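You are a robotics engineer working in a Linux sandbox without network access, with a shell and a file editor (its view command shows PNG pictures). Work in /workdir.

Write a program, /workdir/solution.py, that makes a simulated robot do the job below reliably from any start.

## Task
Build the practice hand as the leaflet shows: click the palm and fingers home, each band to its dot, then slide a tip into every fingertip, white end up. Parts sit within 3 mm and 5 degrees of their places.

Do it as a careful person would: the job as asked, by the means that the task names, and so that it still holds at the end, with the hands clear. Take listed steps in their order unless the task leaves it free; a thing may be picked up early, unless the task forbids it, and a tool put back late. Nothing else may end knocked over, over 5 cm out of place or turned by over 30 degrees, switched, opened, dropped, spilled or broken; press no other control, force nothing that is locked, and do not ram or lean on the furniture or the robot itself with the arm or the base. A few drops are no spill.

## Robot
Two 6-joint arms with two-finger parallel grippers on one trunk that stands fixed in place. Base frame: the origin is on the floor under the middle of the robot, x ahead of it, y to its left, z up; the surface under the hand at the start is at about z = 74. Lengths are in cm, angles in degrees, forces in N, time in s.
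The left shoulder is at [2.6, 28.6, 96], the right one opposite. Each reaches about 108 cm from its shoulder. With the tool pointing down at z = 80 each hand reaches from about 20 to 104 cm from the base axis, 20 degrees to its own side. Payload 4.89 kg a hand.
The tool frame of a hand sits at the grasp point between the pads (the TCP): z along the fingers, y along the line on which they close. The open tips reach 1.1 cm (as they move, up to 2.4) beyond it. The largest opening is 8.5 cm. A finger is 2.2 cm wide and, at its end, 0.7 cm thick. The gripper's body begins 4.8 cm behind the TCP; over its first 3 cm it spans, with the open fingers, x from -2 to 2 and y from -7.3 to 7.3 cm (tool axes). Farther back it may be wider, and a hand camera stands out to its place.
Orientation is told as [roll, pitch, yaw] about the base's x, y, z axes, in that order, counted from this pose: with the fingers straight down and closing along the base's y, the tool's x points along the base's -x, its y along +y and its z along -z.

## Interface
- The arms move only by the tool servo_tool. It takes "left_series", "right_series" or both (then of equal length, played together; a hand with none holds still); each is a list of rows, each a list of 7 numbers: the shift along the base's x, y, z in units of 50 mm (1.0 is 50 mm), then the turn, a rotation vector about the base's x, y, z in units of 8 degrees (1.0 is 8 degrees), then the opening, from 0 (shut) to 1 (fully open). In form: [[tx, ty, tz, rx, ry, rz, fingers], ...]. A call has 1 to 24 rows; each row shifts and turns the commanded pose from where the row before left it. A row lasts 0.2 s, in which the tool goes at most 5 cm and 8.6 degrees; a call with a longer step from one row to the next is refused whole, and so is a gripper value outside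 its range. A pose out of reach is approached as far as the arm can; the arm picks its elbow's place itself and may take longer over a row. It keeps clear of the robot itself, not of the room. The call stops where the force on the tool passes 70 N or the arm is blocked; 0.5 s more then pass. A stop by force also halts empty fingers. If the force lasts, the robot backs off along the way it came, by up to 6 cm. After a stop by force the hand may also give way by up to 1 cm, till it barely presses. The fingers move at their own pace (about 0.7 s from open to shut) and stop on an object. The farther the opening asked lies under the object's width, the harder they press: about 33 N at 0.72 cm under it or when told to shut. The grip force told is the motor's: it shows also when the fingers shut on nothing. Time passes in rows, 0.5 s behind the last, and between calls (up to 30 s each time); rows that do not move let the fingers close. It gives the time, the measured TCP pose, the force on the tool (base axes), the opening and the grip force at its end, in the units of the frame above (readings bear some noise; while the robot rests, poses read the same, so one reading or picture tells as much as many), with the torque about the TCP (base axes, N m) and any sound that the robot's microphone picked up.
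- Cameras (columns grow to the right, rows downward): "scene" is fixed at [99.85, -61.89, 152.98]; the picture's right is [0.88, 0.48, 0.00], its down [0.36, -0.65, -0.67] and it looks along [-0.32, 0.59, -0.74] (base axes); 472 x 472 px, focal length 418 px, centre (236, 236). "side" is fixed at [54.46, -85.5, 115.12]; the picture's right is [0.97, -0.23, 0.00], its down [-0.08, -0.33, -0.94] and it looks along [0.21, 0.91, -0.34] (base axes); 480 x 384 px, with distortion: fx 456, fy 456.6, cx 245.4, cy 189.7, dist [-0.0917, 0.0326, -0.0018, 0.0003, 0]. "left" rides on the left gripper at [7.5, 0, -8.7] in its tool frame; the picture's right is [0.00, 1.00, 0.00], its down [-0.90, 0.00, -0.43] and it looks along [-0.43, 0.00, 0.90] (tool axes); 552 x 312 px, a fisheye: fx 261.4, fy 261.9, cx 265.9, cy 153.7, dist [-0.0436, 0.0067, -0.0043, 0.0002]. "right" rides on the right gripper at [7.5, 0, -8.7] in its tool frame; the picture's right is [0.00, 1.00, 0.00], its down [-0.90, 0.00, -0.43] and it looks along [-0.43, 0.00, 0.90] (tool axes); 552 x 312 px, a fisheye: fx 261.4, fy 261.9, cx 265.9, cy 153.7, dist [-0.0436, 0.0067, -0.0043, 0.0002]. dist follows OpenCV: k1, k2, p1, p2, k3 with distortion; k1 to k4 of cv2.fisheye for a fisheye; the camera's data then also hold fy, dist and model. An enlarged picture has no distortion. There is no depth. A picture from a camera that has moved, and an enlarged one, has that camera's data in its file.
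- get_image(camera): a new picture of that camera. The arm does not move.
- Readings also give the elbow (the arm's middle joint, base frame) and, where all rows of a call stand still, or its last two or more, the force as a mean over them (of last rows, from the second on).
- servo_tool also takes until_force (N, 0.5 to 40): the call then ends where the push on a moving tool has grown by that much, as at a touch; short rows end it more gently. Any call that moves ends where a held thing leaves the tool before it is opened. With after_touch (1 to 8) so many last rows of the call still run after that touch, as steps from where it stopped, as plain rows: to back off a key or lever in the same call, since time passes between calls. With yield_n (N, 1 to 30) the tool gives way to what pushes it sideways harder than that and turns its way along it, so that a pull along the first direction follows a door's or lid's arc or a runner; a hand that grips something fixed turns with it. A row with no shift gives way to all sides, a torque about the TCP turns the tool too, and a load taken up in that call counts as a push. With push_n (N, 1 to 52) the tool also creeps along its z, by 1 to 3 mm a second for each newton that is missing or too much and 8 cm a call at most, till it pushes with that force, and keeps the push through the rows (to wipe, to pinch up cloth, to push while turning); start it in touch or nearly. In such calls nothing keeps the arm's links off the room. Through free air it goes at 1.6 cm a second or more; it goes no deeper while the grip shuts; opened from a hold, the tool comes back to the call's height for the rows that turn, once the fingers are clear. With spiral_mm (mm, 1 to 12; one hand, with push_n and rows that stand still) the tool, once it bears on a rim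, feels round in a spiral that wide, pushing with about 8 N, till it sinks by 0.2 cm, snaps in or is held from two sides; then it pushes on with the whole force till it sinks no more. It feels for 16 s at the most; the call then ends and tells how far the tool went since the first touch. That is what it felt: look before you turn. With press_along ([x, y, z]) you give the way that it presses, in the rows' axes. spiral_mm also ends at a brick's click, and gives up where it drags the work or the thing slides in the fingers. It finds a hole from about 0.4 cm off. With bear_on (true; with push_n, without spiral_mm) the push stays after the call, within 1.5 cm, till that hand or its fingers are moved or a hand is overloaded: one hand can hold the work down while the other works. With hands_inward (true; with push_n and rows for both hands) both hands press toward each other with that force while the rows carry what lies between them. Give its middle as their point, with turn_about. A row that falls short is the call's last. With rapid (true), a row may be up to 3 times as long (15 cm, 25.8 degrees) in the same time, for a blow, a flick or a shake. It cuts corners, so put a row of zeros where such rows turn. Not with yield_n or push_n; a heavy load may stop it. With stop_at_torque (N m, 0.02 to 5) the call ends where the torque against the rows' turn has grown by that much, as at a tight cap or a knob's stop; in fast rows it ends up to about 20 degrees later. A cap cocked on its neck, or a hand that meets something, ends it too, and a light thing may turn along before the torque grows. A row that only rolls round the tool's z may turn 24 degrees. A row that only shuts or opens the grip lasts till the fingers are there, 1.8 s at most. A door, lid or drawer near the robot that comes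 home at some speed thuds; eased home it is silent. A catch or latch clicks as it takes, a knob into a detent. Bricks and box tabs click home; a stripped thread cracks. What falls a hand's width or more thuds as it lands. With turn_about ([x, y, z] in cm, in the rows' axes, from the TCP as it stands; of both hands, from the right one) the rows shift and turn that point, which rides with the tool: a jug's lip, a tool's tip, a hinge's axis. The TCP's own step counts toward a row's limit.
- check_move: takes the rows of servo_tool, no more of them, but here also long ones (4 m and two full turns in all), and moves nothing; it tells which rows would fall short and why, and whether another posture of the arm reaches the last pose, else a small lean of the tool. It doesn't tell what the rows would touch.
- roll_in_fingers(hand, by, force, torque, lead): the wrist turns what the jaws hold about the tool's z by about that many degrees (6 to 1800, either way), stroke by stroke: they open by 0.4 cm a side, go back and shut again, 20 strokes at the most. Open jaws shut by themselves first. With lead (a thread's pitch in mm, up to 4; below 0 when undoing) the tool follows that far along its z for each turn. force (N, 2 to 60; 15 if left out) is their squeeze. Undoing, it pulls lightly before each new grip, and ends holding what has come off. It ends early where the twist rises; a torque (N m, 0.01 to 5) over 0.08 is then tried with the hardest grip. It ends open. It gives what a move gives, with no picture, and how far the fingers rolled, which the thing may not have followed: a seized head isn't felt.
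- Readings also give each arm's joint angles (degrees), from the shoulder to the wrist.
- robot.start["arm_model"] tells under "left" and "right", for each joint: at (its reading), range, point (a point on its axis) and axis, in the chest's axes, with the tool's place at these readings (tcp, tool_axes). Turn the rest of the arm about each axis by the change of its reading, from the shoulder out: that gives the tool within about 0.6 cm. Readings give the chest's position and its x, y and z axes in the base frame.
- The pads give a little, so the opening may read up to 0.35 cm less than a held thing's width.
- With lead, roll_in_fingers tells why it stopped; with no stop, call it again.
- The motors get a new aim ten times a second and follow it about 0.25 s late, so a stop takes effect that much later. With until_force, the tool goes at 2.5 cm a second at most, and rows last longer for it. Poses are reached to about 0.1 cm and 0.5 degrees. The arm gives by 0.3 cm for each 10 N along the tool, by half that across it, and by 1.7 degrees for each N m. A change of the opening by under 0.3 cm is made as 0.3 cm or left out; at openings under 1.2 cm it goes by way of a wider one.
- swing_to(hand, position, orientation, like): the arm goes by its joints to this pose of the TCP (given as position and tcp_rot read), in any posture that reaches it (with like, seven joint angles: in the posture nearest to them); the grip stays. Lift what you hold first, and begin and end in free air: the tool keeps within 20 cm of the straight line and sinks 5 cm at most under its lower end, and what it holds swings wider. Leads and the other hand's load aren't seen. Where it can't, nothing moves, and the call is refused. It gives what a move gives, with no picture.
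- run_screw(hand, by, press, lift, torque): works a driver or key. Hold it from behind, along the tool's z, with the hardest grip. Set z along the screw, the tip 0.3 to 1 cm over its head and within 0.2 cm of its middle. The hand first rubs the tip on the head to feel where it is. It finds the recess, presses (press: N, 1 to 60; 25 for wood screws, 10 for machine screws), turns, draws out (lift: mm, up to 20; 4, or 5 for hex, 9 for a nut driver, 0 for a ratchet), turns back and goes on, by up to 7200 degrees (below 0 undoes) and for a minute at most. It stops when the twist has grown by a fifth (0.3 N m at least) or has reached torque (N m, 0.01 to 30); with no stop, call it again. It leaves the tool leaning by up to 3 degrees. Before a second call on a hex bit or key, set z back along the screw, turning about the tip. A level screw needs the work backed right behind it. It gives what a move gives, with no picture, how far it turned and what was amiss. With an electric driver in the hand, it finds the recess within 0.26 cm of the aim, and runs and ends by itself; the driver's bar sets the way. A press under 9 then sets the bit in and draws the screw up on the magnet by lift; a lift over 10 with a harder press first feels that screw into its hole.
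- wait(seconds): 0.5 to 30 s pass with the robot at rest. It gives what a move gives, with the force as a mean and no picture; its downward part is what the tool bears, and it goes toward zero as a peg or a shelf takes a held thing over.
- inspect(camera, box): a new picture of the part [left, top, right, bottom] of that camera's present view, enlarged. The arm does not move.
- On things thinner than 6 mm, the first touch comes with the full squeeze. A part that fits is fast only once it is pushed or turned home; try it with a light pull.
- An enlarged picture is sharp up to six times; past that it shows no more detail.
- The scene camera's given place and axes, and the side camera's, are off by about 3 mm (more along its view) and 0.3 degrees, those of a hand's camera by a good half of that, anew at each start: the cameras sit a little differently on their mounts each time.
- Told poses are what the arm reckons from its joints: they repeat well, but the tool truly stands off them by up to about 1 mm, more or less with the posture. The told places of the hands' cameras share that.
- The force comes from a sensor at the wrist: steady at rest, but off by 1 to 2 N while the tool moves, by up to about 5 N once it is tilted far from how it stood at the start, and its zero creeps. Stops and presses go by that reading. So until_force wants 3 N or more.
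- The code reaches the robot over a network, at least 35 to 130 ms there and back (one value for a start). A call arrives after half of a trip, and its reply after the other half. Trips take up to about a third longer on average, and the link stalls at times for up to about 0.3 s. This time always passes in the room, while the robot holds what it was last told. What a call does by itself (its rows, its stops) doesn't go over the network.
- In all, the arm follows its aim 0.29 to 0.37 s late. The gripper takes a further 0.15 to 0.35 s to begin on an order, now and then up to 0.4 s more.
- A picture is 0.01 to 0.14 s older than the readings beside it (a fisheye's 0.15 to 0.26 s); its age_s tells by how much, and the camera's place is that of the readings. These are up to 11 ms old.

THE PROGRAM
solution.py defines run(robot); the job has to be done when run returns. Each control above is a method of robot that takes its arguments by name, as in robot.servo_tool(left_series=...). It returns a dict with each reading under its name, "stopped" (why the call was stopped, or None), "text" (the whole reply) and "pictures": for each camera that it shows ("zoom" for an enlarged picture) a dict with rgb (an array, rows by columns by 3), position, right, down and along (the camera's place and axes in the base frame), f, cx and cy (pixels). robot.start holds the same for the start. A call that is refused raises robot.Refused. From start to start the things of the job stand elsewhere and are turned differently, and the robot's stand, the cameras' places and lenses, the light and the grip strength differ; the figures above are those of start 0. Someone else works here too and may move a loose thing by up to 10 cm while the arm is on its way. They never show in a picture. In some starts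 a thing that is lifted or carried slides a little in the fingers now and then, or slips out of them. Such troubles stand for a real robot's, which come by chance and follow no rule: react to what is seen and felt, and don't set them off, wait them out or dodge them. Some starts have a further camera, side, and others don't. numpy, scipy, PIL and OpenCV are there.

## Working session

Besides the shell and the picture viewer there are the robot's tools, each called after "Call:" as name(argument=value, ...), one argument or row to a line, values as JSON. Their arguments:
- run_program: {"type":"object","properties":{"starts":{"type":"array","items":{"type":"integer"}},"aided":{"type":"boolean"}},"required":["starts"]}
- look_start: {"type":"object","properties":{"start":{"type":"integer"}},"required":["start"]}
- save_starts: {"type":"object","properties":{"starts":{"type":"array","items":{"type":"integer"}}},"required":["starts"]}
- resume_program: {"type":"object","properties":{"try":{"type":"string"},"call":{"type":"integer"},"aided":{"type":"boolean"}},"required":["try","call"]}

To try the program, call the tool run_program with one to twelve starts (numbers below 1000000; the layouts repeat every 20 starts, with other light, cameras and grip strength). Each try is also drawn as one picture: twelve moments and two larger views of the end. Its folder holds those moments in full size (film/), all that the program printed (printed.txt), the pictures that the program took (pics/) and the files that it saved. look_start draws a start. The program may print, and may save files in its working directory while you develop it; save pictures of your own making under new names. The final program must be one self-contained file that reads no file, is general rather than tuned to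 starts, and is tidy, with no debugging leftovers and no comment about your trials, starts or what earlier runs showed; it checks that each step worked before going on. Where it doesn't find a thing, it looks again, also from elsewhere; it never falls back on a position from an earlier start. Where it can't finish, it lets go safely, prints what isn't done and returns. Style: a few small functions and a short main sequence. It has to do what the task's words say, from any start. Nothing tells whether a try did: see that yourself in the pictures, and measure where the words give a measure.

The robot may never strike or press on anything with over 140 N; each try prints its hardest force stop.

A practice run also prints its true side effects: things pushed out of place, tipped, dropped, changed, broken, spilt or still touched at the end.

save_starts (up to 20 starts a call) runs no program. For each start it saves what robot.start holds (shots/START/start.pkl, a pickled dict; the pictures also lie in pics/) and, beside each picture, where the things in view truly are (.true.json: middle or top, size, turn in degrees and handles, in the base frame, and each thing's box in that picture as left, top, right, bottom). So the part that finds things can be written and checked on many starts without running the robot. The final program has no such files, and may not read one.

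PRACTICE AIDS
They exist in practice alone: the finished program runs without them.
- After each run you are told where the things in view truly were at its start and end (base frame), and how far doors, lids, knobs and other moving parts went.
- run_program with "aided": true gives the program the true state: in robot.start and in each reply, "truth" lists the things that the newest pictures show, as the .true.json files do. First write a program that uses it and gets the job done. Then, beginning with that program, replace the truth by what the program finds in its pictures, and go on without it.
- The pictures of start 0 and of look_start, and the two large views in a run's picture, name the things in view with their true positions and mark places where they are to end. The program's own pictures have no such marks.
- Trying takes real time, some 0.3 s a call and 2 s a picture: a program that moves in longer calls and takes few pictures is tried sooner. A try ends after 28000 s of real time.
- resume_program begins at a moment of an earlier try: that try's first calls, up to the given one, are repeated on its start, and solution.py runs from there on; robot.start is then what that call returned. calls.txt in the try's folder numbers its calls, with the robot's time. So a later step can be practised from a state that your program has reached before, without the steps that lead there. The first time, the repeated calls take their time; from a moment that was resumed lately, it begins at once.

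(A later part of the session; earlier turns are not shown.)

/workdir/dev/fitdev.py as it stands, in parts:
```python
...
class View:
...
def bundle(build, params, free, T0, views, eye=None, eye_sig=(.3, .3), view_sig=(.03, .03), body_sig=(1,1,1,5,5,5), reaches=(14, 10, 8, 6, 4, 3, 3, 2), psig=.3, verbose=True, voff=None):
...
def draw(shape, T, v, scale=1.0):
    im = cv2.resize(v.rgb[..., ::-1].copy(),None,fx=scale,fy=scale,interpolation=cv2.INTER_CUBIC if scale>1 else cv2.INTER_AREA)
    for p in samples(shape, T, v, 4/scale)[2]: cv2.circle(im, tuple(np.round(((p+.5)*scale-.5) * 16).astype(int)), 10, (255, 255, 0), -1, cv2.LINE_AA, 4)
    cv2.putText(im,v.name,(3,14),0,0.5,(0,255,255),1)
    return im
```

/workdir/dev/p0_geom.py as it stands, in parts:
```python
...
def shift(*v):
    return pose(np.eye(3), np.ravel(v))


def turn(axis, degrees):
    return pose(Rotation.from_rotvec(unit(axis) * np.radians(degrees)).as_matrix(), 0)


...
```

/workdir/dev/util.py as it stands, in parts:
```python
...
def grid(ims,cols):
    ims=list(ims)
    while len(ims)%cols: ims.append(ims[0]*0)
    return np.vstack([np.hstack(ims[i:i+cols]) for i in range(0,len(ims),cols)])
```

View /workdir/v/m.png

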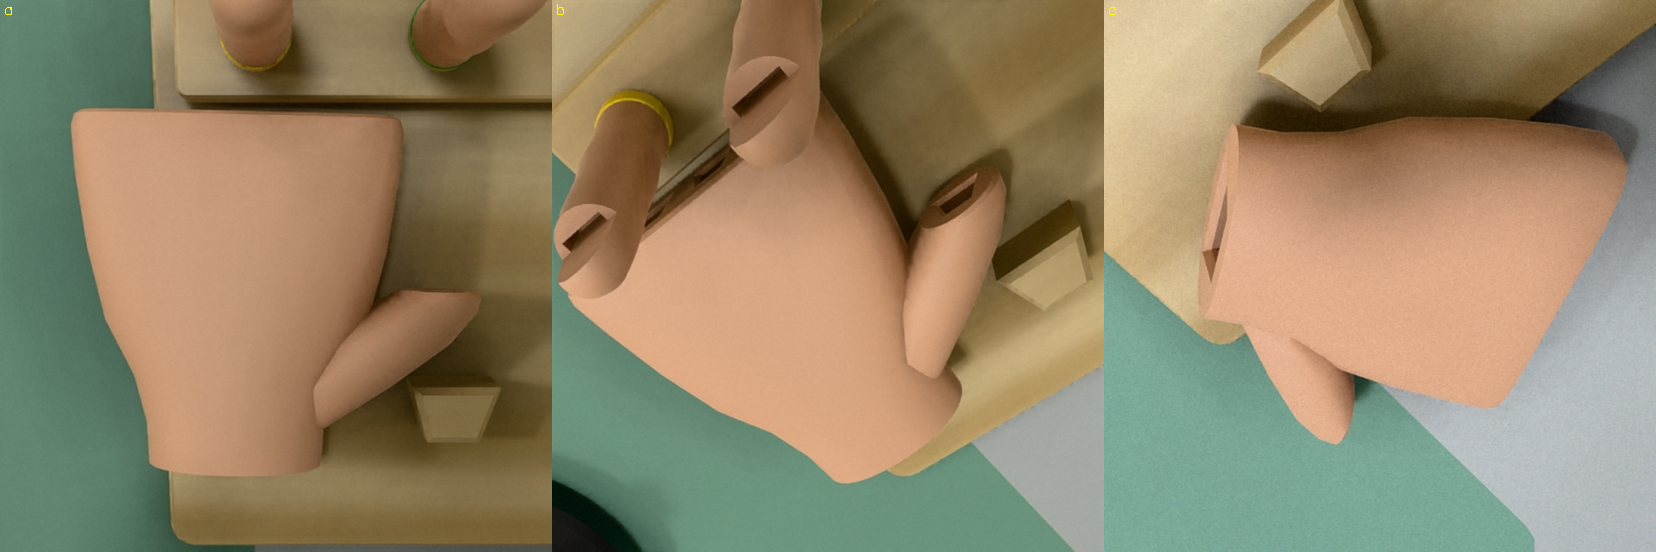

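```bash
cd /workdir/dev; ls -la; cat p0_geom.py p1_shape.py p2_view.py
```

```text
total 80
drwxr-xr-x 2 agent agent 4096 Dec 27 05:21 .
drwxr-xr-x 8 agent agent 4096 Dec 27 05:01 ..
-rw-r--r-- 1 agent agent 2968 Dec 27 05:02 base0.py
-rw-r--r-- 1 agent agent 2083 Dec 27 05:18 e1.py
-rw-r--r-- 1 agent agent  278 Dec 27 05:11 eye4L.pkl
-rw-r--r-- 1 agent agent 5571 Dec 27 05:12 fitdev.py
-rw-r--r-- 1 agent agent  844 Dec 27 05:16 kin_t.py
-rw-r--r-- 1 agent agent 1063 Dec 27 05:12 m_finger.py
-rw-r--r-- 1 agent agent  967 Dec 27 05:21 m_palm.py
-rw-r--r-- 1 agent agent 1144 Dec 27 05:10 m_stand.py
-rw-r--r-- 1 agent agent  553 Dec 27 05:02 mont.py
-rw-r--r-- 1 agent agent 1412 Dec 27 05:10 p0_geom.py
-rw-r--r-- 1 agent agent 3174 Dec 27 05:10 p1_shape.py
-rw-r--r-- 1 agent agent  664 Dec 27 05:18 p2_view.py
-rw-r--r-- 1 agent agent 5505 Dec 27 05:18 p3_arm.py
-rw-r--r-- 1 agent agent  966 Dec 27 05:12 thumbfit.pkl
-rw-r--r-- 1 agent agent  460 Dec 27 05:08 util.py
import itertools

import cv2
import numpy as np
from scipy.spatial.transform import Rotation

# ---------------------------------------------------------------- poses (4 x 4, cm)

X, Y, Z = np.eye(3)


def unit(v):
    v = np.asarray(v, float)
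    return v / np.maximum(np.linalg.norm(v, axis=-1, keepdims=True), 1e-12)


def pose(rotation, position):
    T = np.eye(4)
    T[:3, :3], T[:3, 3] = rotation, position
    return T


def shift(*v):
    return pose(np.eye(3), np.ravel(v))


def turn(axis, degrees):
    return pose(Rotation.from_rotvec(unit(axis) * np.radians(degrees)).as_matrix(), 0)


def inverse(T):
    return pose(T[:3, :3].T, -T[:3, :3].T @ T[:3, 3])


def apply(T, points):
    return np.asarray(points, float) @ T[:3, :3].T + T[:3, 3]


def gap(A, B):
    """The shift and the turn (a rotation vector in degrees) that lead from pose A to pose B."""
    return B[:3, 3] - A[:3, 3], Rotation.from_matrix(B[:3, :3] @ A[:3, :3].T).as_rotvec(degrees=True)


def nudge(T, step, spin):
    """Pose T shifted, and turned about its own origin, in base axes."""
    return pose(Rotation.from_rotvec(spin, degrees=True).as_matrix() @ T[:3, :3], T[:3, 3] + step)


def size(v):
    return float(np.linalg.norm(v))


def heading(v):
    return float(np.degrees(np.arctan2(v[1], v[0])))


def angle(a, b):
    return float(np.degrees(np.arccos(np.clip(unit(a) @ unit(b), -1, 1))))


DOWN = turn(Y, 180)


# ---------------------------------------------------------------- shapes


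def oval(rx, ry, z, x=0.0, y=0.0, power=2.0, corners=32):
    a = np.arange(corners) * 2 * np.pi / corners
    c, s = np.cos(a), np.sin(a)
    return np.c_[x + rx * np.sign(c) * abs(c) ** (2 / power), y + ry * np.sign(s) * abs(s) ** (2 / power),
                 np.full(corners, z)]


def key(outline, z, grow=0.0, x=0.0, y=0.0):
    """The trapezoid of a keyed peg or socket; its wide side faces the front (-x)."""
    front, back, depth = outline
    slope = (front - back) / 2 / depth
    wide = front / 2 + grow * (np.hypot(1, slope) + slope)
    narrow = back / 2 + grow * (np.hypot(1, slope) - slope)
    d = depth / 2 + grow
    return np.array([[-d, wide, z], [-d, -wide, z], [d, -narrow, z], [d, narrow, z]]) + [x, y, 0]


class Shape:
    """Solids, each a stack of rings, and marks on them, each a closed line with the way it faces."""

    def __init__(self, solids, marks=()):
        edges, triangles = [], []
        for rings in solids:
            rings = np.array(rings, float)
            ends = [np.broadcast_to(r.mean(0), r.shape)[None] for r in (rings[0], rings[-1])]
            a = np.concatenate([ends[0], rings, ends[1]])
            b = np.roll(a, -1, 1)
            normals = unit(np.cross(b[1:] - a[:-1], a[1:] - b[:-1]))
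            edges.append(np.stack([a[1:-1], b[1:-1], normals[:-1], normals[1:]], 2).reshape(-1, 4, 3))
            edges.append(np.stack([a[1:-2], a[2:-1], normals[1:-1], np.roll(normals, 1, 1)[1:-1]], 2).reshape(-1, 4, 3))
            triangles.append(np.stack([a[:-1], b[:-1], b[1:]], 2)[1:].reshape(-1, 3, 3))
            triangles.append(np.stack([a[:-1], b[1:], a[1:]], 2)[:-1].reshape(-1, 3, 3))
        count = sum(map(len, edges))
        for line, facing in marks:
            facing = np.broadcast_to(unit(facing), line.shape)
            edges.append(np.stack([line, np.roll(line, -1, 0), facing, facing], 1))
        self.edges, self.triangles = np.concatenate(edges), np.concatenate(triangles)
        self.marked = np.arange(len(self.edges)) >= count
        self.sharp = self.marked | ((self.edges[:, 2] * self.edges[:, 3]).sum(1) < 0.8)
        self.points = np.unique(self.triangles.reshape(-1, 3).round(3), axis=0)
        self.middle = (self.points.min(0) + self.points.max(0)) / 2
        self.radius = np.linalg.norm(self.points - self.middle, axis=1).max()

    def hides(self, eye, points, slack):
        """Which of the points lie behind this shape by more than their slack, seen from the eye."""
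        a, b, c = (self.triangles - eye).transpose(1, 0, 2)
        normal = np.cross(b - a, c - a)
        front = (normal * a).sum(1) < -1e-9
        a, b, c, normal = a[front], b[front], c[front], normal[front]
        rays = unit(points - eye)
        inside = (rays @ np.cross(a, b).T <= 0) & (rays @ np.cross(b, c).T <= 0) & (rays @ np.cross(c, a).T <= 0)
        i, j = np.nonzero(inside)
        depth = (normal[j] * a[j]).sum(1) / np.minimum((normal[j] * rays[i]).sum(1), -1e-12)
        behind = depth < (np.linalg.norm(points - eye, axis=1) - slack)[i]
        return np.isin(np.arange(len(points)), i[behind])


# ---------------------------------------------------------------- pictures


def camera_pose(picture):
    axes = np.array([picture["right"], picture["down"], picture["along"]]).T
    return pose(Rotation.from_matrix(axes).as_matrix(), picture["position"])


def fisheye_pixels(lens, points):
    """Where points, given in the camera's frame, show in its plain picture."""
    off = np.maximum(np.hypot(points[:, 0], points[:, 1]), 1e-9)
    t = np.arctan2(off, points[:, 2])
    bent = t * (1 + sum(k * t ** (2 * i + 2) for i, k in enumerate(lens["dist"])))
    return points[:, :2] * (bent / off)[:, None] * [lens["f"], lens["fy"]] + [lens["cx"], lens["cy"]]
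```

```bash
cd /workdir/dev; cat p3_arm.py; cat e1.py
```

```text
# ---------------------------------------------------------------- arms

JOINT_LIMITS = np.array([[-100, 100], [-60, 100], [14, 160], [-60, 265], [22, 158], [-172, 172]])


class Trouble(Exception):
    """A step did not work."""


class Arm:
    def __init__(self, robot, side):
        self.robot, self.side = robot, side
        self.outward = 1 if side == "left" else -1
        model = robot.start["arm_model"][side]
        self.turning = [i for i, axis in enumerate(model["axis"]) if any(axis)]
        self.chest = pose(np.array(robot.start["chest axes"]).T, robot.start["chest position"])
        self.home, self.pivots, self.axes = (np.array(model[k])[self.turning] for k in ("at", "point", "axis"))
        self.home_tool = pose(np.array(model["tool_axes"]).T, model["tcp"])
        self.note(robot.start)
        self.grip = self.opening
        self.lens = robot.start["pictures"][side]
        self.mount = inverse(self.tool) @ camera_pose(self.lens)

    def note(self, reply):
        rpy = Rotation.from_euler("xyz", reply[self.side + "_tcp_rot"], degrees=True)
        self.tool = pose(rpy.as_matrix(), reply[self.side + "_position"]) @ DOWN
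        self.joints = np.array(reply[self.side + "_joint angles"])[self.turning]
        self.opening = reply[self.side + "_opening"]
        self.force = np.array(reply[self.side + "_ft_force"])
        self.reply = reply

    def chain(self, joints):
        """The tool's pose and each joint's place and axis at these joint angles."""
        T, places, axes = self.chest, [], []
        for change, pivot, axis in zip(np.radians(joints - self.home), self.pivots, self.axes):
            places.append(apply(T, pivot))
            axes.append(T[:3, :3] @ axis)
            R = cv2.Rodrigues(axis * change)[0]
            T = T @ pose(R, pivot - R @ pivot)
        return T @ self.home_tool, np.array(places), np.array(axes)

    def posture(self, target):
        """Joint angles that give the target pose well within the joints' limits, or None."""
        joints = self.home.copy()
        for _ in range(50):
            T, places, axes = self.chain(joints)
            step, spin = gap(T, target)
            if size(step) < 0.02 and size(spin) < 0.05:
                joints[5] = (joints[5] + 180) % 360 - 180
                return joints if ((joints > JOINT_LIMITS[:, 0]) & (joints < JOINT_LIMITS[:, 1])).all() else None
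            J = np.c_[np.radians(np.cross(axes, T[:3, 3] - places)), axes].T
            change = np.linalg.solve(J.T @ J + 1e-4 * np.eye(6), J.T @ np.r_[step, spin])
            joints[5] += change[5] / max(1, abs(change[5]) / 90)
            joints[:5] += change[:5] / max(1, abs(change[:5]).max() / 20)
        return None

    def waypoints(self, target, pace):
        """Poses on the straight way to the target; a wide turn goes the way that the joints allow."""
        step, spin = gap(self.tool, target)
        last = min(1.0, 0.4 / max(size(step), 1e-6), 1.5 / max(size(spin), 1e-6))
        joints = self.posture(target) if size(spin) > 30 else None
        sweep = size(spin) if joints is None else 1.3 * max(size(spin), abs(joints - self.joints).max())
        rows = int(np.ceil(max(size(step) / pace, sweep / (2 * pace)) * (1 - last)))
        way = []
        for part in np.linspace(0, 1 - last, rows + 1)[1:]:
            T = nudge(self.tool, part * step, part * spin)
            if joints is not None:
                T[:3, :3] = self.chain(self.joints + part * (joints - self.joints))[0][:3, :3]
            way.append(T)
        return way + [target]

    def play(self, rows, **options):
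        for i in range(0, len(rows), 24):
            self.note(self.robot.servo_tool(**{self.side + "_series": rows[i:i + 24]}, **options))
            if self.reply["stopped"]:
                break
        return self.reply["stopped"]

    def row(self, step=(0, 0, 0), spin=(0, 0, 0)):
        return [*(np.array(step) / 5).tolist(), *(np.array(spin) / 8).tolist(), float(np.clip(self.grip / 8.5, 0, 1))]

    def move(self, target, pace=4.0, **options):
        """Go straight to the target, pace cm a row; tells why the move was stopped, or None."""
        way = [self.tool] + self.waypoints(target, pace)
        return self.play([self.row(*gap(a, b)) for a, b in zip(way, way[1:])], **options)

        self.grip = opening
        self.play([self.row()] * 2)

    def rest(self):
        self.note(self.robot.wait(seconds=0.5))

    def picture(self, point, width):
        """An enlarged picture of about this width round a point."""
        centre = apply(inverse(self.tool @ self.mount), [point])
        u, v = fisheye_pixels(self.lens, centre)[0]
        half = max(22, np.arctan(width / 2 / size(centre)) * self.lens["f"])
        rows, columns = self.lens["rgb"].shape[:2]
        box = np.clip([u - half, v - half, u + half, v + half], 0, [columns, rows] * 2).astype(int)
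        if min(box[2:] - box[:2]) < 16:
            raise Trouble("the place to look at is out of the camera's view")
        return self.robot.inspect(camera=self.side, box=box.tolist())["pictures"]["zoom"]

    def viewpoint(self, point, bearing, lean, distance):
        """The tool pose whose camera sees the point along a bearing, leaning from straight down."""
        T = turn(Z, bearing) @ turn(Y, 14 - lean) @ DOWN
        sight = (turn(Z, bearing) @ turn(Y, -lean))[:3, :3] @ -Z
        return pose(T[:3, :3], point - distance * sight - T[:3, :3] @ self.mount[:3, 3])

import pickle
def run(robot):
    L, Rr = Arm(robot, 'left'), Arm(robot, 'right')
    th = {}
    for t in robot.start['truth']: th.setdefault(t['name'], t)
    def upd(r):
        for t in r['truth']: th.setdefault(t['name'], t)
    out = {}
    def ok(a,T):
        q=a.posture(T)
        return q is not None and a.chain(q)[1][3][1] < S[1]+53.4
    def go(a,T):
        if a.tool[2,3]<90: a.move(pose(a.tool[:3,:3],np.r_[a.tool[:2,3],91]))
        s=a.move(pose(T[:3,:3],np.r_[T[:2,3],max(91,T[2,3])]))
        if T[2,3]<91: s=s or a.move(T)
        a.rest()
        if s or size(gap(a.tool,T)[0])>.3: print('MISS',s,gap(a.tool,T))
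    def shot(a,name,P,cands,dist,width):
        for b,l in cands:
            T=a.viewpoint(np.array(P,float),b,l,dist)
            if S is None or ok(a,T):
                go(a,T); out[name]=dict(a.picture(P,width),tool=a.tool); upd(robot.wait(seconds=.5)); return
        print('no view',name)
    S=None
    Rr.move(pose(DOWN[:3,:3],[50,-42,104]))
    shot(L,'wide',[68,5,74],[(0,15)],46,62)
    S=np.array(th['hand stand']['centre'])
    for k,(b,l) in enumerate([(0,14),(-80,14),(80,14),(-45,50)]): shot(L,f'Lstand{k}',S,[(b,l)],25,13)
    shot(L,'survey',S+[-2,30,-2],[(0,18)],42,50)
    for n in ('gold wrist cuff','practice palm','practice thumb'):
        if n not in th: print('unseen',n); continue
        P=th[n]['centre']; w=15 if 'palm' in n else 10
        shot(L,n.split()[-1]+'0',P,[(0,8),(45,14),(90,14),(90,25)],27,w)
        shot(L,n.split()[-1]+'1',P,[(-40,32),(0,36),(20,40)],29,w)
        shot(L,n.split()[-1]+'2',P,[(110,32),(90,35)],29,w)
    for n in ('index','ring'):
        shot(L,n,np.array(th[n+' finger']['centre'])+[0,0,.6],[(0,40),(30,40),(50,40)],27,11)
    go(L,pose(DOWN[:3,:3],[S[0]-12,S[1]+32,102]))
    for k,(b,l) in enumerate([(0,14),(-80,14),(80,14),(45,50)]): shot(Rr,f'Rstand{k}',S,[(b,l)],25,13)
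    shot(Rr,'tips',S+[-5,-29,-2],[(0,30)],36,36)
    P=th['long french tip']['centre']
    shot(Rr,'tip0',P,[(0,50)],22,6); shot(Rr,'tip1',P,[(75,25)],22,6)
    pickle.dump((out,th),open('data.pkl','wb'))
```

```bash
cd /workdir/dev; cat fitdev.py; cat m_palm.py; cat m_finger.py; cat util.py mont.py
```

```text
"""bundle adjustment with free shape parameters (development only)"""
exec(open('/workdir/dev/p0_geom.py').read()); exec(open('/workdir/dev/p1_shape.py').read())
import pickle
from util import grid
class View:
        d = pickle.load(open(path, 'rb')) if isinstance(path,str) else path; s.d = d; s.name=path.split('/')[-1][:-4] if isinstance(path,str) else ''
        s.rgb = d['rgb']; s.img = cv2.GaussianBlur(d["rgb"].astype(np.float32), (0, 0), 0.8)
        Rm = Rotation.from_matrix(np.array([d['right'], d['down'], d['along']]).T).as_matrix()
        s.told = pose(Rm, d['position']); s.T = s.told; s.f = d['f']; s.c = np.array([d['cx'], d['cy']]) - .5
    def project(s, P):
        q = apply(inverse(s.T), P); return q[..., :2] / q[..., 2:] * s.f + s.c
    def ray(s, uv):
        uv=np.atleast_2d(np.array(uv,float)); return unit(np.c_[(uv-s.c)/s.f,np.ones(len(uv))]@s.T[:3,:3].T)
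    def onz(s,uv,z):
        r=s.ray(uv); return s.T[:3,3]+r*((z-s.T[2,3])/r[:,2])[:,None]
def samples(shape, T, v, spacing=5, others=()):
    eye = apply(inverse(T), v.T[:3, 3]); E = shape.edges
    to = unit(eye - E[:, 0]); f1, f2 = (E[:, 2] * to).sum(1), (E[:, 3] * to).sum(1)
    idx = np.nonzero((f1 * f2 < 0) | (shape.sharp & (np.maximum(f1, f2) > 0.15)))[0]
    a, b = v.project(apply(T, E[idx, 0])), v.project(apply(T, E[idx, 1]))
    L = np.linalg.norm(b - a, axis=1); cum = np.r_[0, np.cumsum(L)]
    s = np.arange(spacing / 2, cum[-1], spacing); k = np.searchsorted(cum, s, 'right') - 1
    t = (s - cum[k]) / L[k]; e = idx[k]
    P = E[e, 0] + t[:, None] * (E[e, 1] - E[e, 0]); tan = (b - a)[k] / L[k, None]
    uv = v.project(apply(T, P)); h, w = v.rgb.shape[:2]
    ok = (uv[:, 0] > 4) & (uv[:, 1] > 4) & (uv[:, 0] < w - 5) & (uv[:, 1] < h - 5)
    ok &= ~shape.hides(eye, P, np.where(shape.marked[e], .25, .1))
    for sh,To in others:
        ok &= ~sh.hides(apply(inverse(To), v.T[:3,3]), apply(inverse(To)@T,P), .05)
    return e[ok], t[ok], uv[ok], tan[ok]
def search(v, uv, tan, reach):
    nrm = np.c_[-tan[:, 1], tan[:, 0]]; s = np.arange(-reach - 2, reach + 3)
    prof = 0
    for o in (-2, 0, 2):
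        g = (uv[:, None] + s[None, :, None] * nrm[:, None] + o * tan[:, None]).astype(np.float32)
        prof = prof + cv2.remap(v.img, g[..., 0], g[..., 1], cv2.INTER_LINEAR, borderMode=cv2.BORDER_REPLICATE) / 3
    g = np.linalg.norm(prof[:, 2:] - prof[:, :-2], axis=2)
    l, m, r = g[:, :-2], g[:, 1:-1], g[:, 2:]
    sc = np.where((m >= l) & (m > r) & (m > 4), np.minimum(m, 25) ** .5 * np.exp(-(s[2:-2] / reach) ** 2 * 1.5), 0)
    k = sc.argmax(1); i = np.arange(len(k)); l, m, r = l[i, k], m[i, k], r[i, k]
    off = s[2:-2][k] + .5 * (l - r) / np.minimum(l - 2 * m + r, -1e-6)
    return nrm, np.where(sc[i,k]>0,off,0), np.where(sc[i, k] > 0, np.minimum(m, 25) / 25, 0)
def vec(x): return pose(Rotation.from_rotvec(x[3:], degrees=True).as_matrix(), x[:3])
def bundle(build, params, free, T0, views, eye=None, eye_sig=(.3, .3), view_sig=(.03, .03), body_sig=(1,1,1,5,5,5), reaches=(14, 10, 8, 6, 4, 3, 3, 2), psig=.3, verbose=True, voff=None):
    names = list(free); nv = len(views)
    x = np.zeros(12 + 6 * nv + len(names)); eye = np.eye(4) if eye is None else eye
    if voff is not None: x[12:12+6*nv]=np.ravel(voff)
    sig = np.r_[body_sig, [eye_sig[0]] * 3, [eye_sig[1]] * 3, ([view_sig[0]] * 3 + [view_sig[1]] * 3) * nv, [psig] * len(names)]+1e-6
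    def P_(x): return {**params, **{n: params[n] + d for n, d in zip(names, x[12 + 6 * nv:])}}
    def place(x):
        for i, v in enumerate(views): v.T = nudge(v.told @ eye @ vec(x[6:12]), x[12 + 6 * i:15 + 6 * i], x[15 + 6 * i:18 + 6 * i])
        return T0 @ vec(x[:6])
    for reach in reaches:
        shape = build(P_(x)); T = place(x); data = []
        for v in views:
            e, t, uv, tan = samples(shape, T, v); n, off, w = search(v, uv, tan, reach)
            data.append((e, t, uv + n * off[:, None], n, w))
        def res(x, sh):
            T = place(x); E = sh.edges
            return np.concatenate([((v.project(apply(T, E[e, 0] + t[:, None] * (E[e, 1] - E[e, 0]))) - q) * n).sum(1) for v, (e, t, q, n, w) in zip(views, data)])
        w0 = np.concatenate([d[4] for d in data]); r0 = res(x, shape); J = []
        for k in range(len(x)):
            y = x.copy(); y[k] += 1e-3
            J.append((res(y, build(P_(y)) if k >= 12 + 6 * nv else shape) - r0) / 1e-3)
        J = np.array(J).T; dx = np.zeros(len(x))
        for it in range(8):
            r = r0 + J @ dx; w = w0 / (1 + (r / (reach / 4)) ** 2) / 4
            dx = -np.linalg.solve(J.T @ (J * w[:, None]) + np.diag(sig ** -2.), J.T @ (w * r0) + x / sig ** 2)
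        x += dx
    shape = build(P_(x)); r = res(x, shape); T = place(x)
    if verbose:
        np.set_printoptions(precision=3, suppress=True, linewidth=150)
        print('med res px', np.median(abs(r[w0 > 0])).round(3), 'found', (w0 > 0).mean().round(2), 'pos', T[:3, 3], 'rot', Rotation.from_matrix(T[:3,:3]).as_euler('xyz',degrees=True), 'eye', x[6:12])
        print({n: round(float(P_(x)[n]), 3) for n in names})
    return dict(params=P_(x), T=T, eye=eye @ vec(x[6:12]), voff=x[12:12 + 6 * nv].reshape(-1, 6), shape=shape)
def draw(shape, T, v, scale=1.0):
    im = cv2.resize(v.rgb[..., ::-1].copy(),None,fx=scale,fy=scale,interpolation=cv2.INTER_CUBIC if scale>1 else cv2.INTER_AREA)
    for p in samples(shape, T, v, 4/scale)[2]: cv2.circle(im, tuple(np.round(((p+.5)*scale-.5) * 16).astype(int)), 10, (255, 255, 0), -1, cv2.LINE_AA, 4)
    cv2.putText(im,v.name,(3,14),0,0.5,(0,255,255),1)
    return im
from fitdev import *
NB=8;NL=5
def build(p):
    body=[oval(p[f'a{i}'],p[f'b{i}'],p[f'z{i}'],p[f'x{i}'],p[f'y{i}'],p[f'p{i}']) for i in range(NB)]
    lobe=[oval(p[f'la{i}'],p[f'lb{i}'],p[f'lz{i}'],p[f'lx{i}'],p[f'ly{i}'],corners=24) for i in range(NL)]
    K=(p['kf'],p['kb'],p['kd']); H=p[f'z{NB-1}']; marks=[]
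    for x,y,z in [(p['sx'],p['sy']+k*p['sp'],H) for k in (1.5,.5,-.5,-1.5)]+[(p[f'lx{NL-1}']+p['tx'],p[f'ly{NL-1}']+p['ty'],p[f'lz{NL-1}'])]:
        marks+=[(key(K,z,0,x,y),Z),(key(K,z-p['g'],-p['g'],x,y),Z)]
    W=(p['wf'],p['wb'],p['wd']); marks+=[(key(W,0),-Z),(key(W,p['wg'],-p['wg']),-Z)]
    a=np.arange(16)*np.pi/8
    for k in range(5):
        c=np.array([p[f'dx{k}'],p[f'dy{k}'],p[f'dz{k}']]); marks.append((c+p['dr']*np.c_[0*a,np.cos(a),np.sin(a)],-X))
    return Shape([body,lobe],marks)
def tri(obs):
    A=0;b=0
    for v,uv in obs:
        r=v.ray(uv)[0]; M=np.eye(3)-np.outer(r,r); A=A+M; b=b+M@v.T[:3,3]
    return np.linalg.solve(A,b)
from fitdev import *
def cut(r,z,bed,flat,x=0):
    A=np.arccos(np.clip(-(bed+x)/r,-1,1)); a=np.r_[np.linspace(-A,A,19),np.linspace(A,2*np.pi-A,13)[1:-1]]
    P=np.c_[x+r*np.cos(a),r*np.sin(a),np.full(len(a),z)]
    if flat: P[:,0]=np.maximum(P[:,0],-bed)
    return P
def build(p):
    L=p['L']; n=L-p['notch']; b=p['bed']
    prof=[(p['band'],p['r1']),(p['z2'],p['r2']),(p['z3'],p['r3']),(p['z4'],p['r4']),(p['z5'],p['r5']),(n,p['r6'])]
    body=[cut(r,z,b,0) for z,r in prof]+[cut(r,z,b,1) for z,r in [(n+.002,p['r6']),(L-p['d1'],p['r7']),(L-p['d2'],p['r8']),(L-p['d3'],p['r9']),(L,p['r10'])]]
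    band=[oval(p['rb'],p['rb'],0),oval(p['rb'],p['rb'],p['band'])]
    K=(p['kf'],p['kb'],p['kd']); peg=[key(K,-p['peg'],-p['pg'],x=p['kx']),key(K,p['pc']-p['peg'],x=p['kx']),key(K,0,x=p['kx'])]
    w=p['sw']/2; slot=np.array([[-b,w,n],[-b-p['st'],w,n],[-b-p['st'],-w,n],[-b,-w,n]])
    return Shape([body,band]+([peg] if p.get('usepeg',1) else []),[(slot,Z)])
def frame(o,z,front):
    z=unit(z); x=-unit(front-z*(front@z)); return pose(np.c_[x,np.cross(z,x),z],o)
import json,glob,pickle,numpy as np,cv2
def start(s): return pickle.load(open(f'/workdir/shots/{s}/start.pkl','rb'))
def things(s):
    th={}
    for f in glob.glob(f'/workdir/shots/{s}/pics/*.true.json'):
        for t in json.load(open(f))['things']:
            th[t['name']]=t
    return th
def grid(ims,cols):
    ims=list(ims)
    while len(ims)%cols: ims.append(ims[0]*0)
    return np.vstack([np.hstack(ims[i:i+cols]) for i in range(0,len(ims),cols)])
import sys, cv2, numpy as np
out, cols, size = sys.argv[1], int(sys.argv[2]), int(sys.argv[3])
ims=[]
for f in sys.argv[4:]:
    i=cv2.imread(f); s=size/max(i.shape[:2]); i=cv2.resize(i,None,fx=s,fy=s,interpolation=cv2.INTER_AREA if s<1 else cv2.INTER_CUBIC)
    c=np.zeros((size,size,3),np.uint8); c[:i.shape[0],:i.shape[1]]=i[:size,:size]
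    cv2.putText(c,f.split('/')[-1][:-4],(3,14),0,0.5,(0,255,255),1); ims.append(c)
while len(ims)%cols: ims.append(ims[0]*0)
cv2.imwrite(out,np.vstack([np.hstack(ims[i:i+cols]) for i in range(0,len(ims),cols)]))
```

View /workdir/start0/pics/000_scene.png

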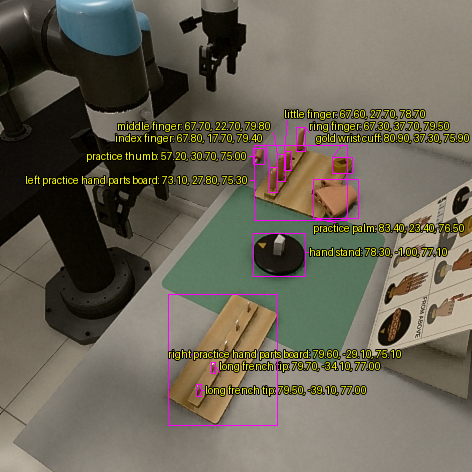

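```bash
cd /workdir/dev; ls ../runs/004_start4 ../runs/006_start5; python -c "
import pickle,cv2,numpy as np
from util import grid
ims=[]
for k in (0,5,6,7):
    d=pickle.load(open(f'../runs/004_start4/palm{k}.pkl','rb')); ims.append(d['rgb'][...,::-1])
v,t=pickle.load(open('../runs/006_start5/data.pkl','rb'))
ims+= [v['palm0']['rgb'][...,::-1],v['palm1']['rgb'][...,::-1]]
cv2.imwrite('../v/a.png',grid(ims,3))
print({k:t[k] for k in t})
"
```

```text
../runs/004_start4:
calls.txt
cuff0.pkl
cuff0.png
cuff1.pkl
cuff1.png
cuff2.pkl
cuff2.png
film
film.png
index0.pkl
index0.png
index1.pkl
index1.png
index2.pkl
index2.png
little0.pkl
little0.png
little1.pkl
little1.png
little2.pkl
little2.png
middle0.pkl
middle0.png
middle1.pkl
middle1.png
middle2.pkl
middle2.png
palm0.pkl
palm0.png
palm1.pkl
palm1.png
palm2.pkl
palm2.png
palm3.pkl
palm3.png
palm4.pkl
palm4.png
palm5.pkl
palm5.png
palm6.pkl
palm6.png
palm7.pkl
palm7.png
pics
printed.txt
ring0.pkl
ring0.png
ring1.pkl
ring1.png
ring2.pkl
ring2.png
solution.py
stand0.pkl
stand0.png
stand1.pkl
stand1.png
stand2.pkl
stand2.png
stand3.pkl
stand3.png
stand4.pkl
stand4.png
stand5.pkl
stand5.png
stand6.pkl
stand6.png
stand7.pkl
stand7.png
stand8.pkl
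stand8.png
thumb0.pkl
thumb0.png
thumb1.pkl
thumb1.png
thumb2.pkl
thumb2.png
thumb3.pkl
thumb3.png

../runs/006_start5:
calls.txt
data.pkl
film
film.png
pics
printed.txt
solution.py
{'hand stand': {'name': 'hand stand', 'centre': [78.3, 9.0, 77.1], 'size': [12.2, 12.2, 6.2], 'yaw': -90.0, 'tilt': 0, 'foot_top_z': [74.0, 80.2]}, 'gold wrist cuff': {'name': 'gold wrist cuff', 'centre': [81.9, 50.9, 75.9], 'size': [5.9, 4.5, 2.2], 'yaw': -26.0, 'tilt': 0, 'foot_top_z': [74.8, 77.0]}, 'long french tip': {'name': 'long french tip', 'centre': [72.0, -9.8, 77.0], 'size': [1.1, 0.2, 4.0], 'yaw': -70.0, 'tilt': 2, 'foot_top_z': [75.0, 79.0]}, 'practice palm': {'name': 'practice palm', 'centre': [75.8, 28.9, 76.5], 'size': [11.5, 3.7, 9.8], 'yaw': -91.0, 'tilt': 94, 'foot_top_z': [74.3, 78.7]}, 'practice thumb': {'name': 'practice thumb', 'centre': [58.2, 32.8, 75.0], 'size': [2.0, 2.0, 7.2], 'yaw': 28.0, 'tilt': 90, 'foot_top_z': [73.6, 76.4]}, 'index finger': {'name': 'index finger', 'centre': [68.8, 28.2, 79.4], 'size': [1.8, 1.8, 8.8], 'yaw': -90.0, 'tilt': 0, 'foot_top_z': [75.0, 83.8]}, 'middle finger': {'name': 'middle finger', 'centre': [68.8, 33.2, 79.8], 'size': [1.8, 1.8, 9.6], 'yaw': -90.0, 'tilt': 0, 'foot_top_z': [75.0, 84.6]}, 'ring finger': {'name': 'ring finger', 'centre': [68.8, 48.2, 79.5], 'size': [1.7, 1.7, 9.0], 'yaw': -90.0, 'tilt': 0, 'foot_top_z': [75.0, 84.0]}, 'little finger': {'name': 'little finger', 'centre': [68.8, 38.2, 78.7], 'size': [1.7, 1.7, 7.4], 'yaw': -90.0, 'tilt': 0, 'foot_top_z': [75.0, 82.4]}, 'right practice hand parts board': {'name': 'right practice hand parts board', 'centre': [75.5, -19.2, 75.1], 'size': [26.0, 11.0, 2.2], 'yaw': -70.0, 'tilt': 0, 'foot_top_z': [74.0, 76.2]}, 'left practice hand parts board': {'name': 'left practice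 hand parts board', 'centre': [74.3, 38.2, 75.3], 'size': [26.0, 20.0, 2.6], 'yaw': -90.0, 'tilt': 0, 'foot_top_z': [74.0, 76.6]}, 'practice hand leaflet': {'name': 'practice hand leaflet', 'centre': [113.2, 4.2, 87.3], 'size': [42.0, 19.3, 26.5], 'yaw': -104.0, 'tilt': 0, 'foot_top_z': [74.0, 100.5]}}
```

View /workdir/v/a.png

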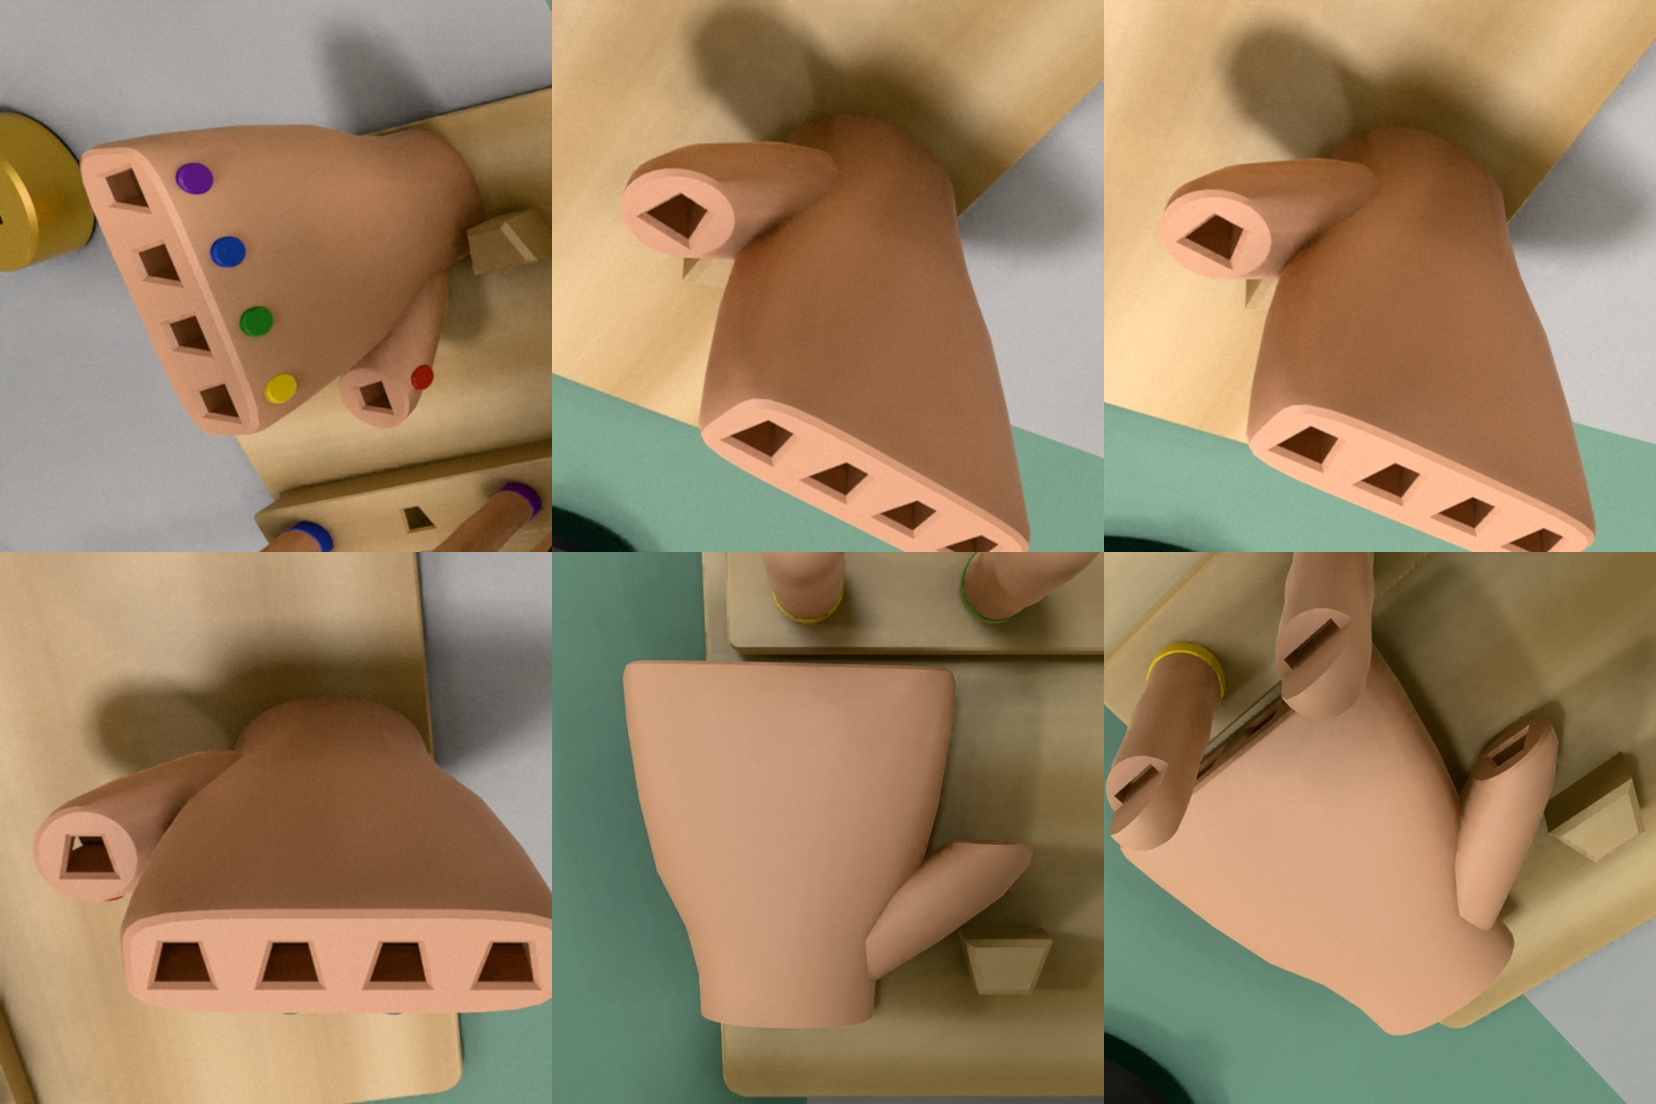

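```bash
cd /workdir/dev; cat > m_palm2.py <<'E'
from m_palm import *
from m_finger import frame
p={}
for i,(z,a,b,pw) in enumerate([(0,1.85,2.3,2),(1.3,1.8,2.3,2),(2.7,1.8,2.62,2.2),(4.1,1.75,3.45,2.4),(6,1.6,4.0,2.6),(8.2,1.4,4.3,3),(9.55,1.25,4.45,3.5),(9.8,1.1,4.3,4)]):
    p.update({f'z{i}':z,f'a{i}':a,f'b{i}':b,f'p{i}':pw,f'x{i}':0,f'y{i}':0})
for i,(z,x,y,a,b) in enumerate([(1.2,0.2,1.9,.5,.5),(2.4,0.2,2.9,1.0,1.2),(3.6,0.1,4.3,1.1,1.4),(4.6,0,5.5,1.1,1.35),(5.15,-.1,5.8,1.0,1.1)]):
    p.update({f'lz{i}':z,f'lx{i}':x,f'ly{i}':y,f'la{i}':a,f'lb{i}':b})
p.update(kf=1.53,kb=1.0,kd=1.23,sx=0,sy=0,sp=2.15,tx=0,ty=0,g=.12,wf=3.04,wb=1.8,wd=1.975,wg=.1,dr=.4)
for k,y in enumerate((3.24,1.08,-1.08,-3.24)): p.update({f'dx{k}':-1.35,f'dy{k}':y,f'dz{k}':8.95})
p.update(dx4=-1.15,dy4=5.6,dz4=4.3)
eye=pickle.load(open('eye4L.pkl','rb'))
V=[View(f'../runs/004_start4/palm{k}.pkl') for k in (0,5,6,7)]
T0=shift(70.31,30.46,74.75)@turn(Z,76.3)
if __name__=='__main__':
    print(eye)
    r=bundle(build,p,[],T0,V,eye=eye,eye_sig=(.01,.01),reaches=(14,10,8,6,4))
    pickle.dump(r['T'],open('palmT4.pkl','wb'))
    cv2.imwrite('../v/a.png',grid([draw(r['shape'],r['T'],v) for v in V],2))
E
python m_palm2.py
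```

```text
[[ 9.99997424e-01  5.68870133e-04 -2.19717629e-03 -3.89461233e-02]
 [-5.73903165e-04  9.99997212e-01 -2.29073117e-03 -1.79733634e-01]
 [ 2.19586704e-03  2.29198623e-03  9.99994962e-01 -1.69093679e-02]
 [ 0.00000000e+00  0.00000000e+00  0.00000000e+00  1.00000000e+00]]
med res px 1.36 found 0.83 pos [70.345 30.68  74.888] rot [-0.233 -0.984 76.617] eye [-0.01   0.003  0.006  0.001 -0.01  -0.004]
{}
```

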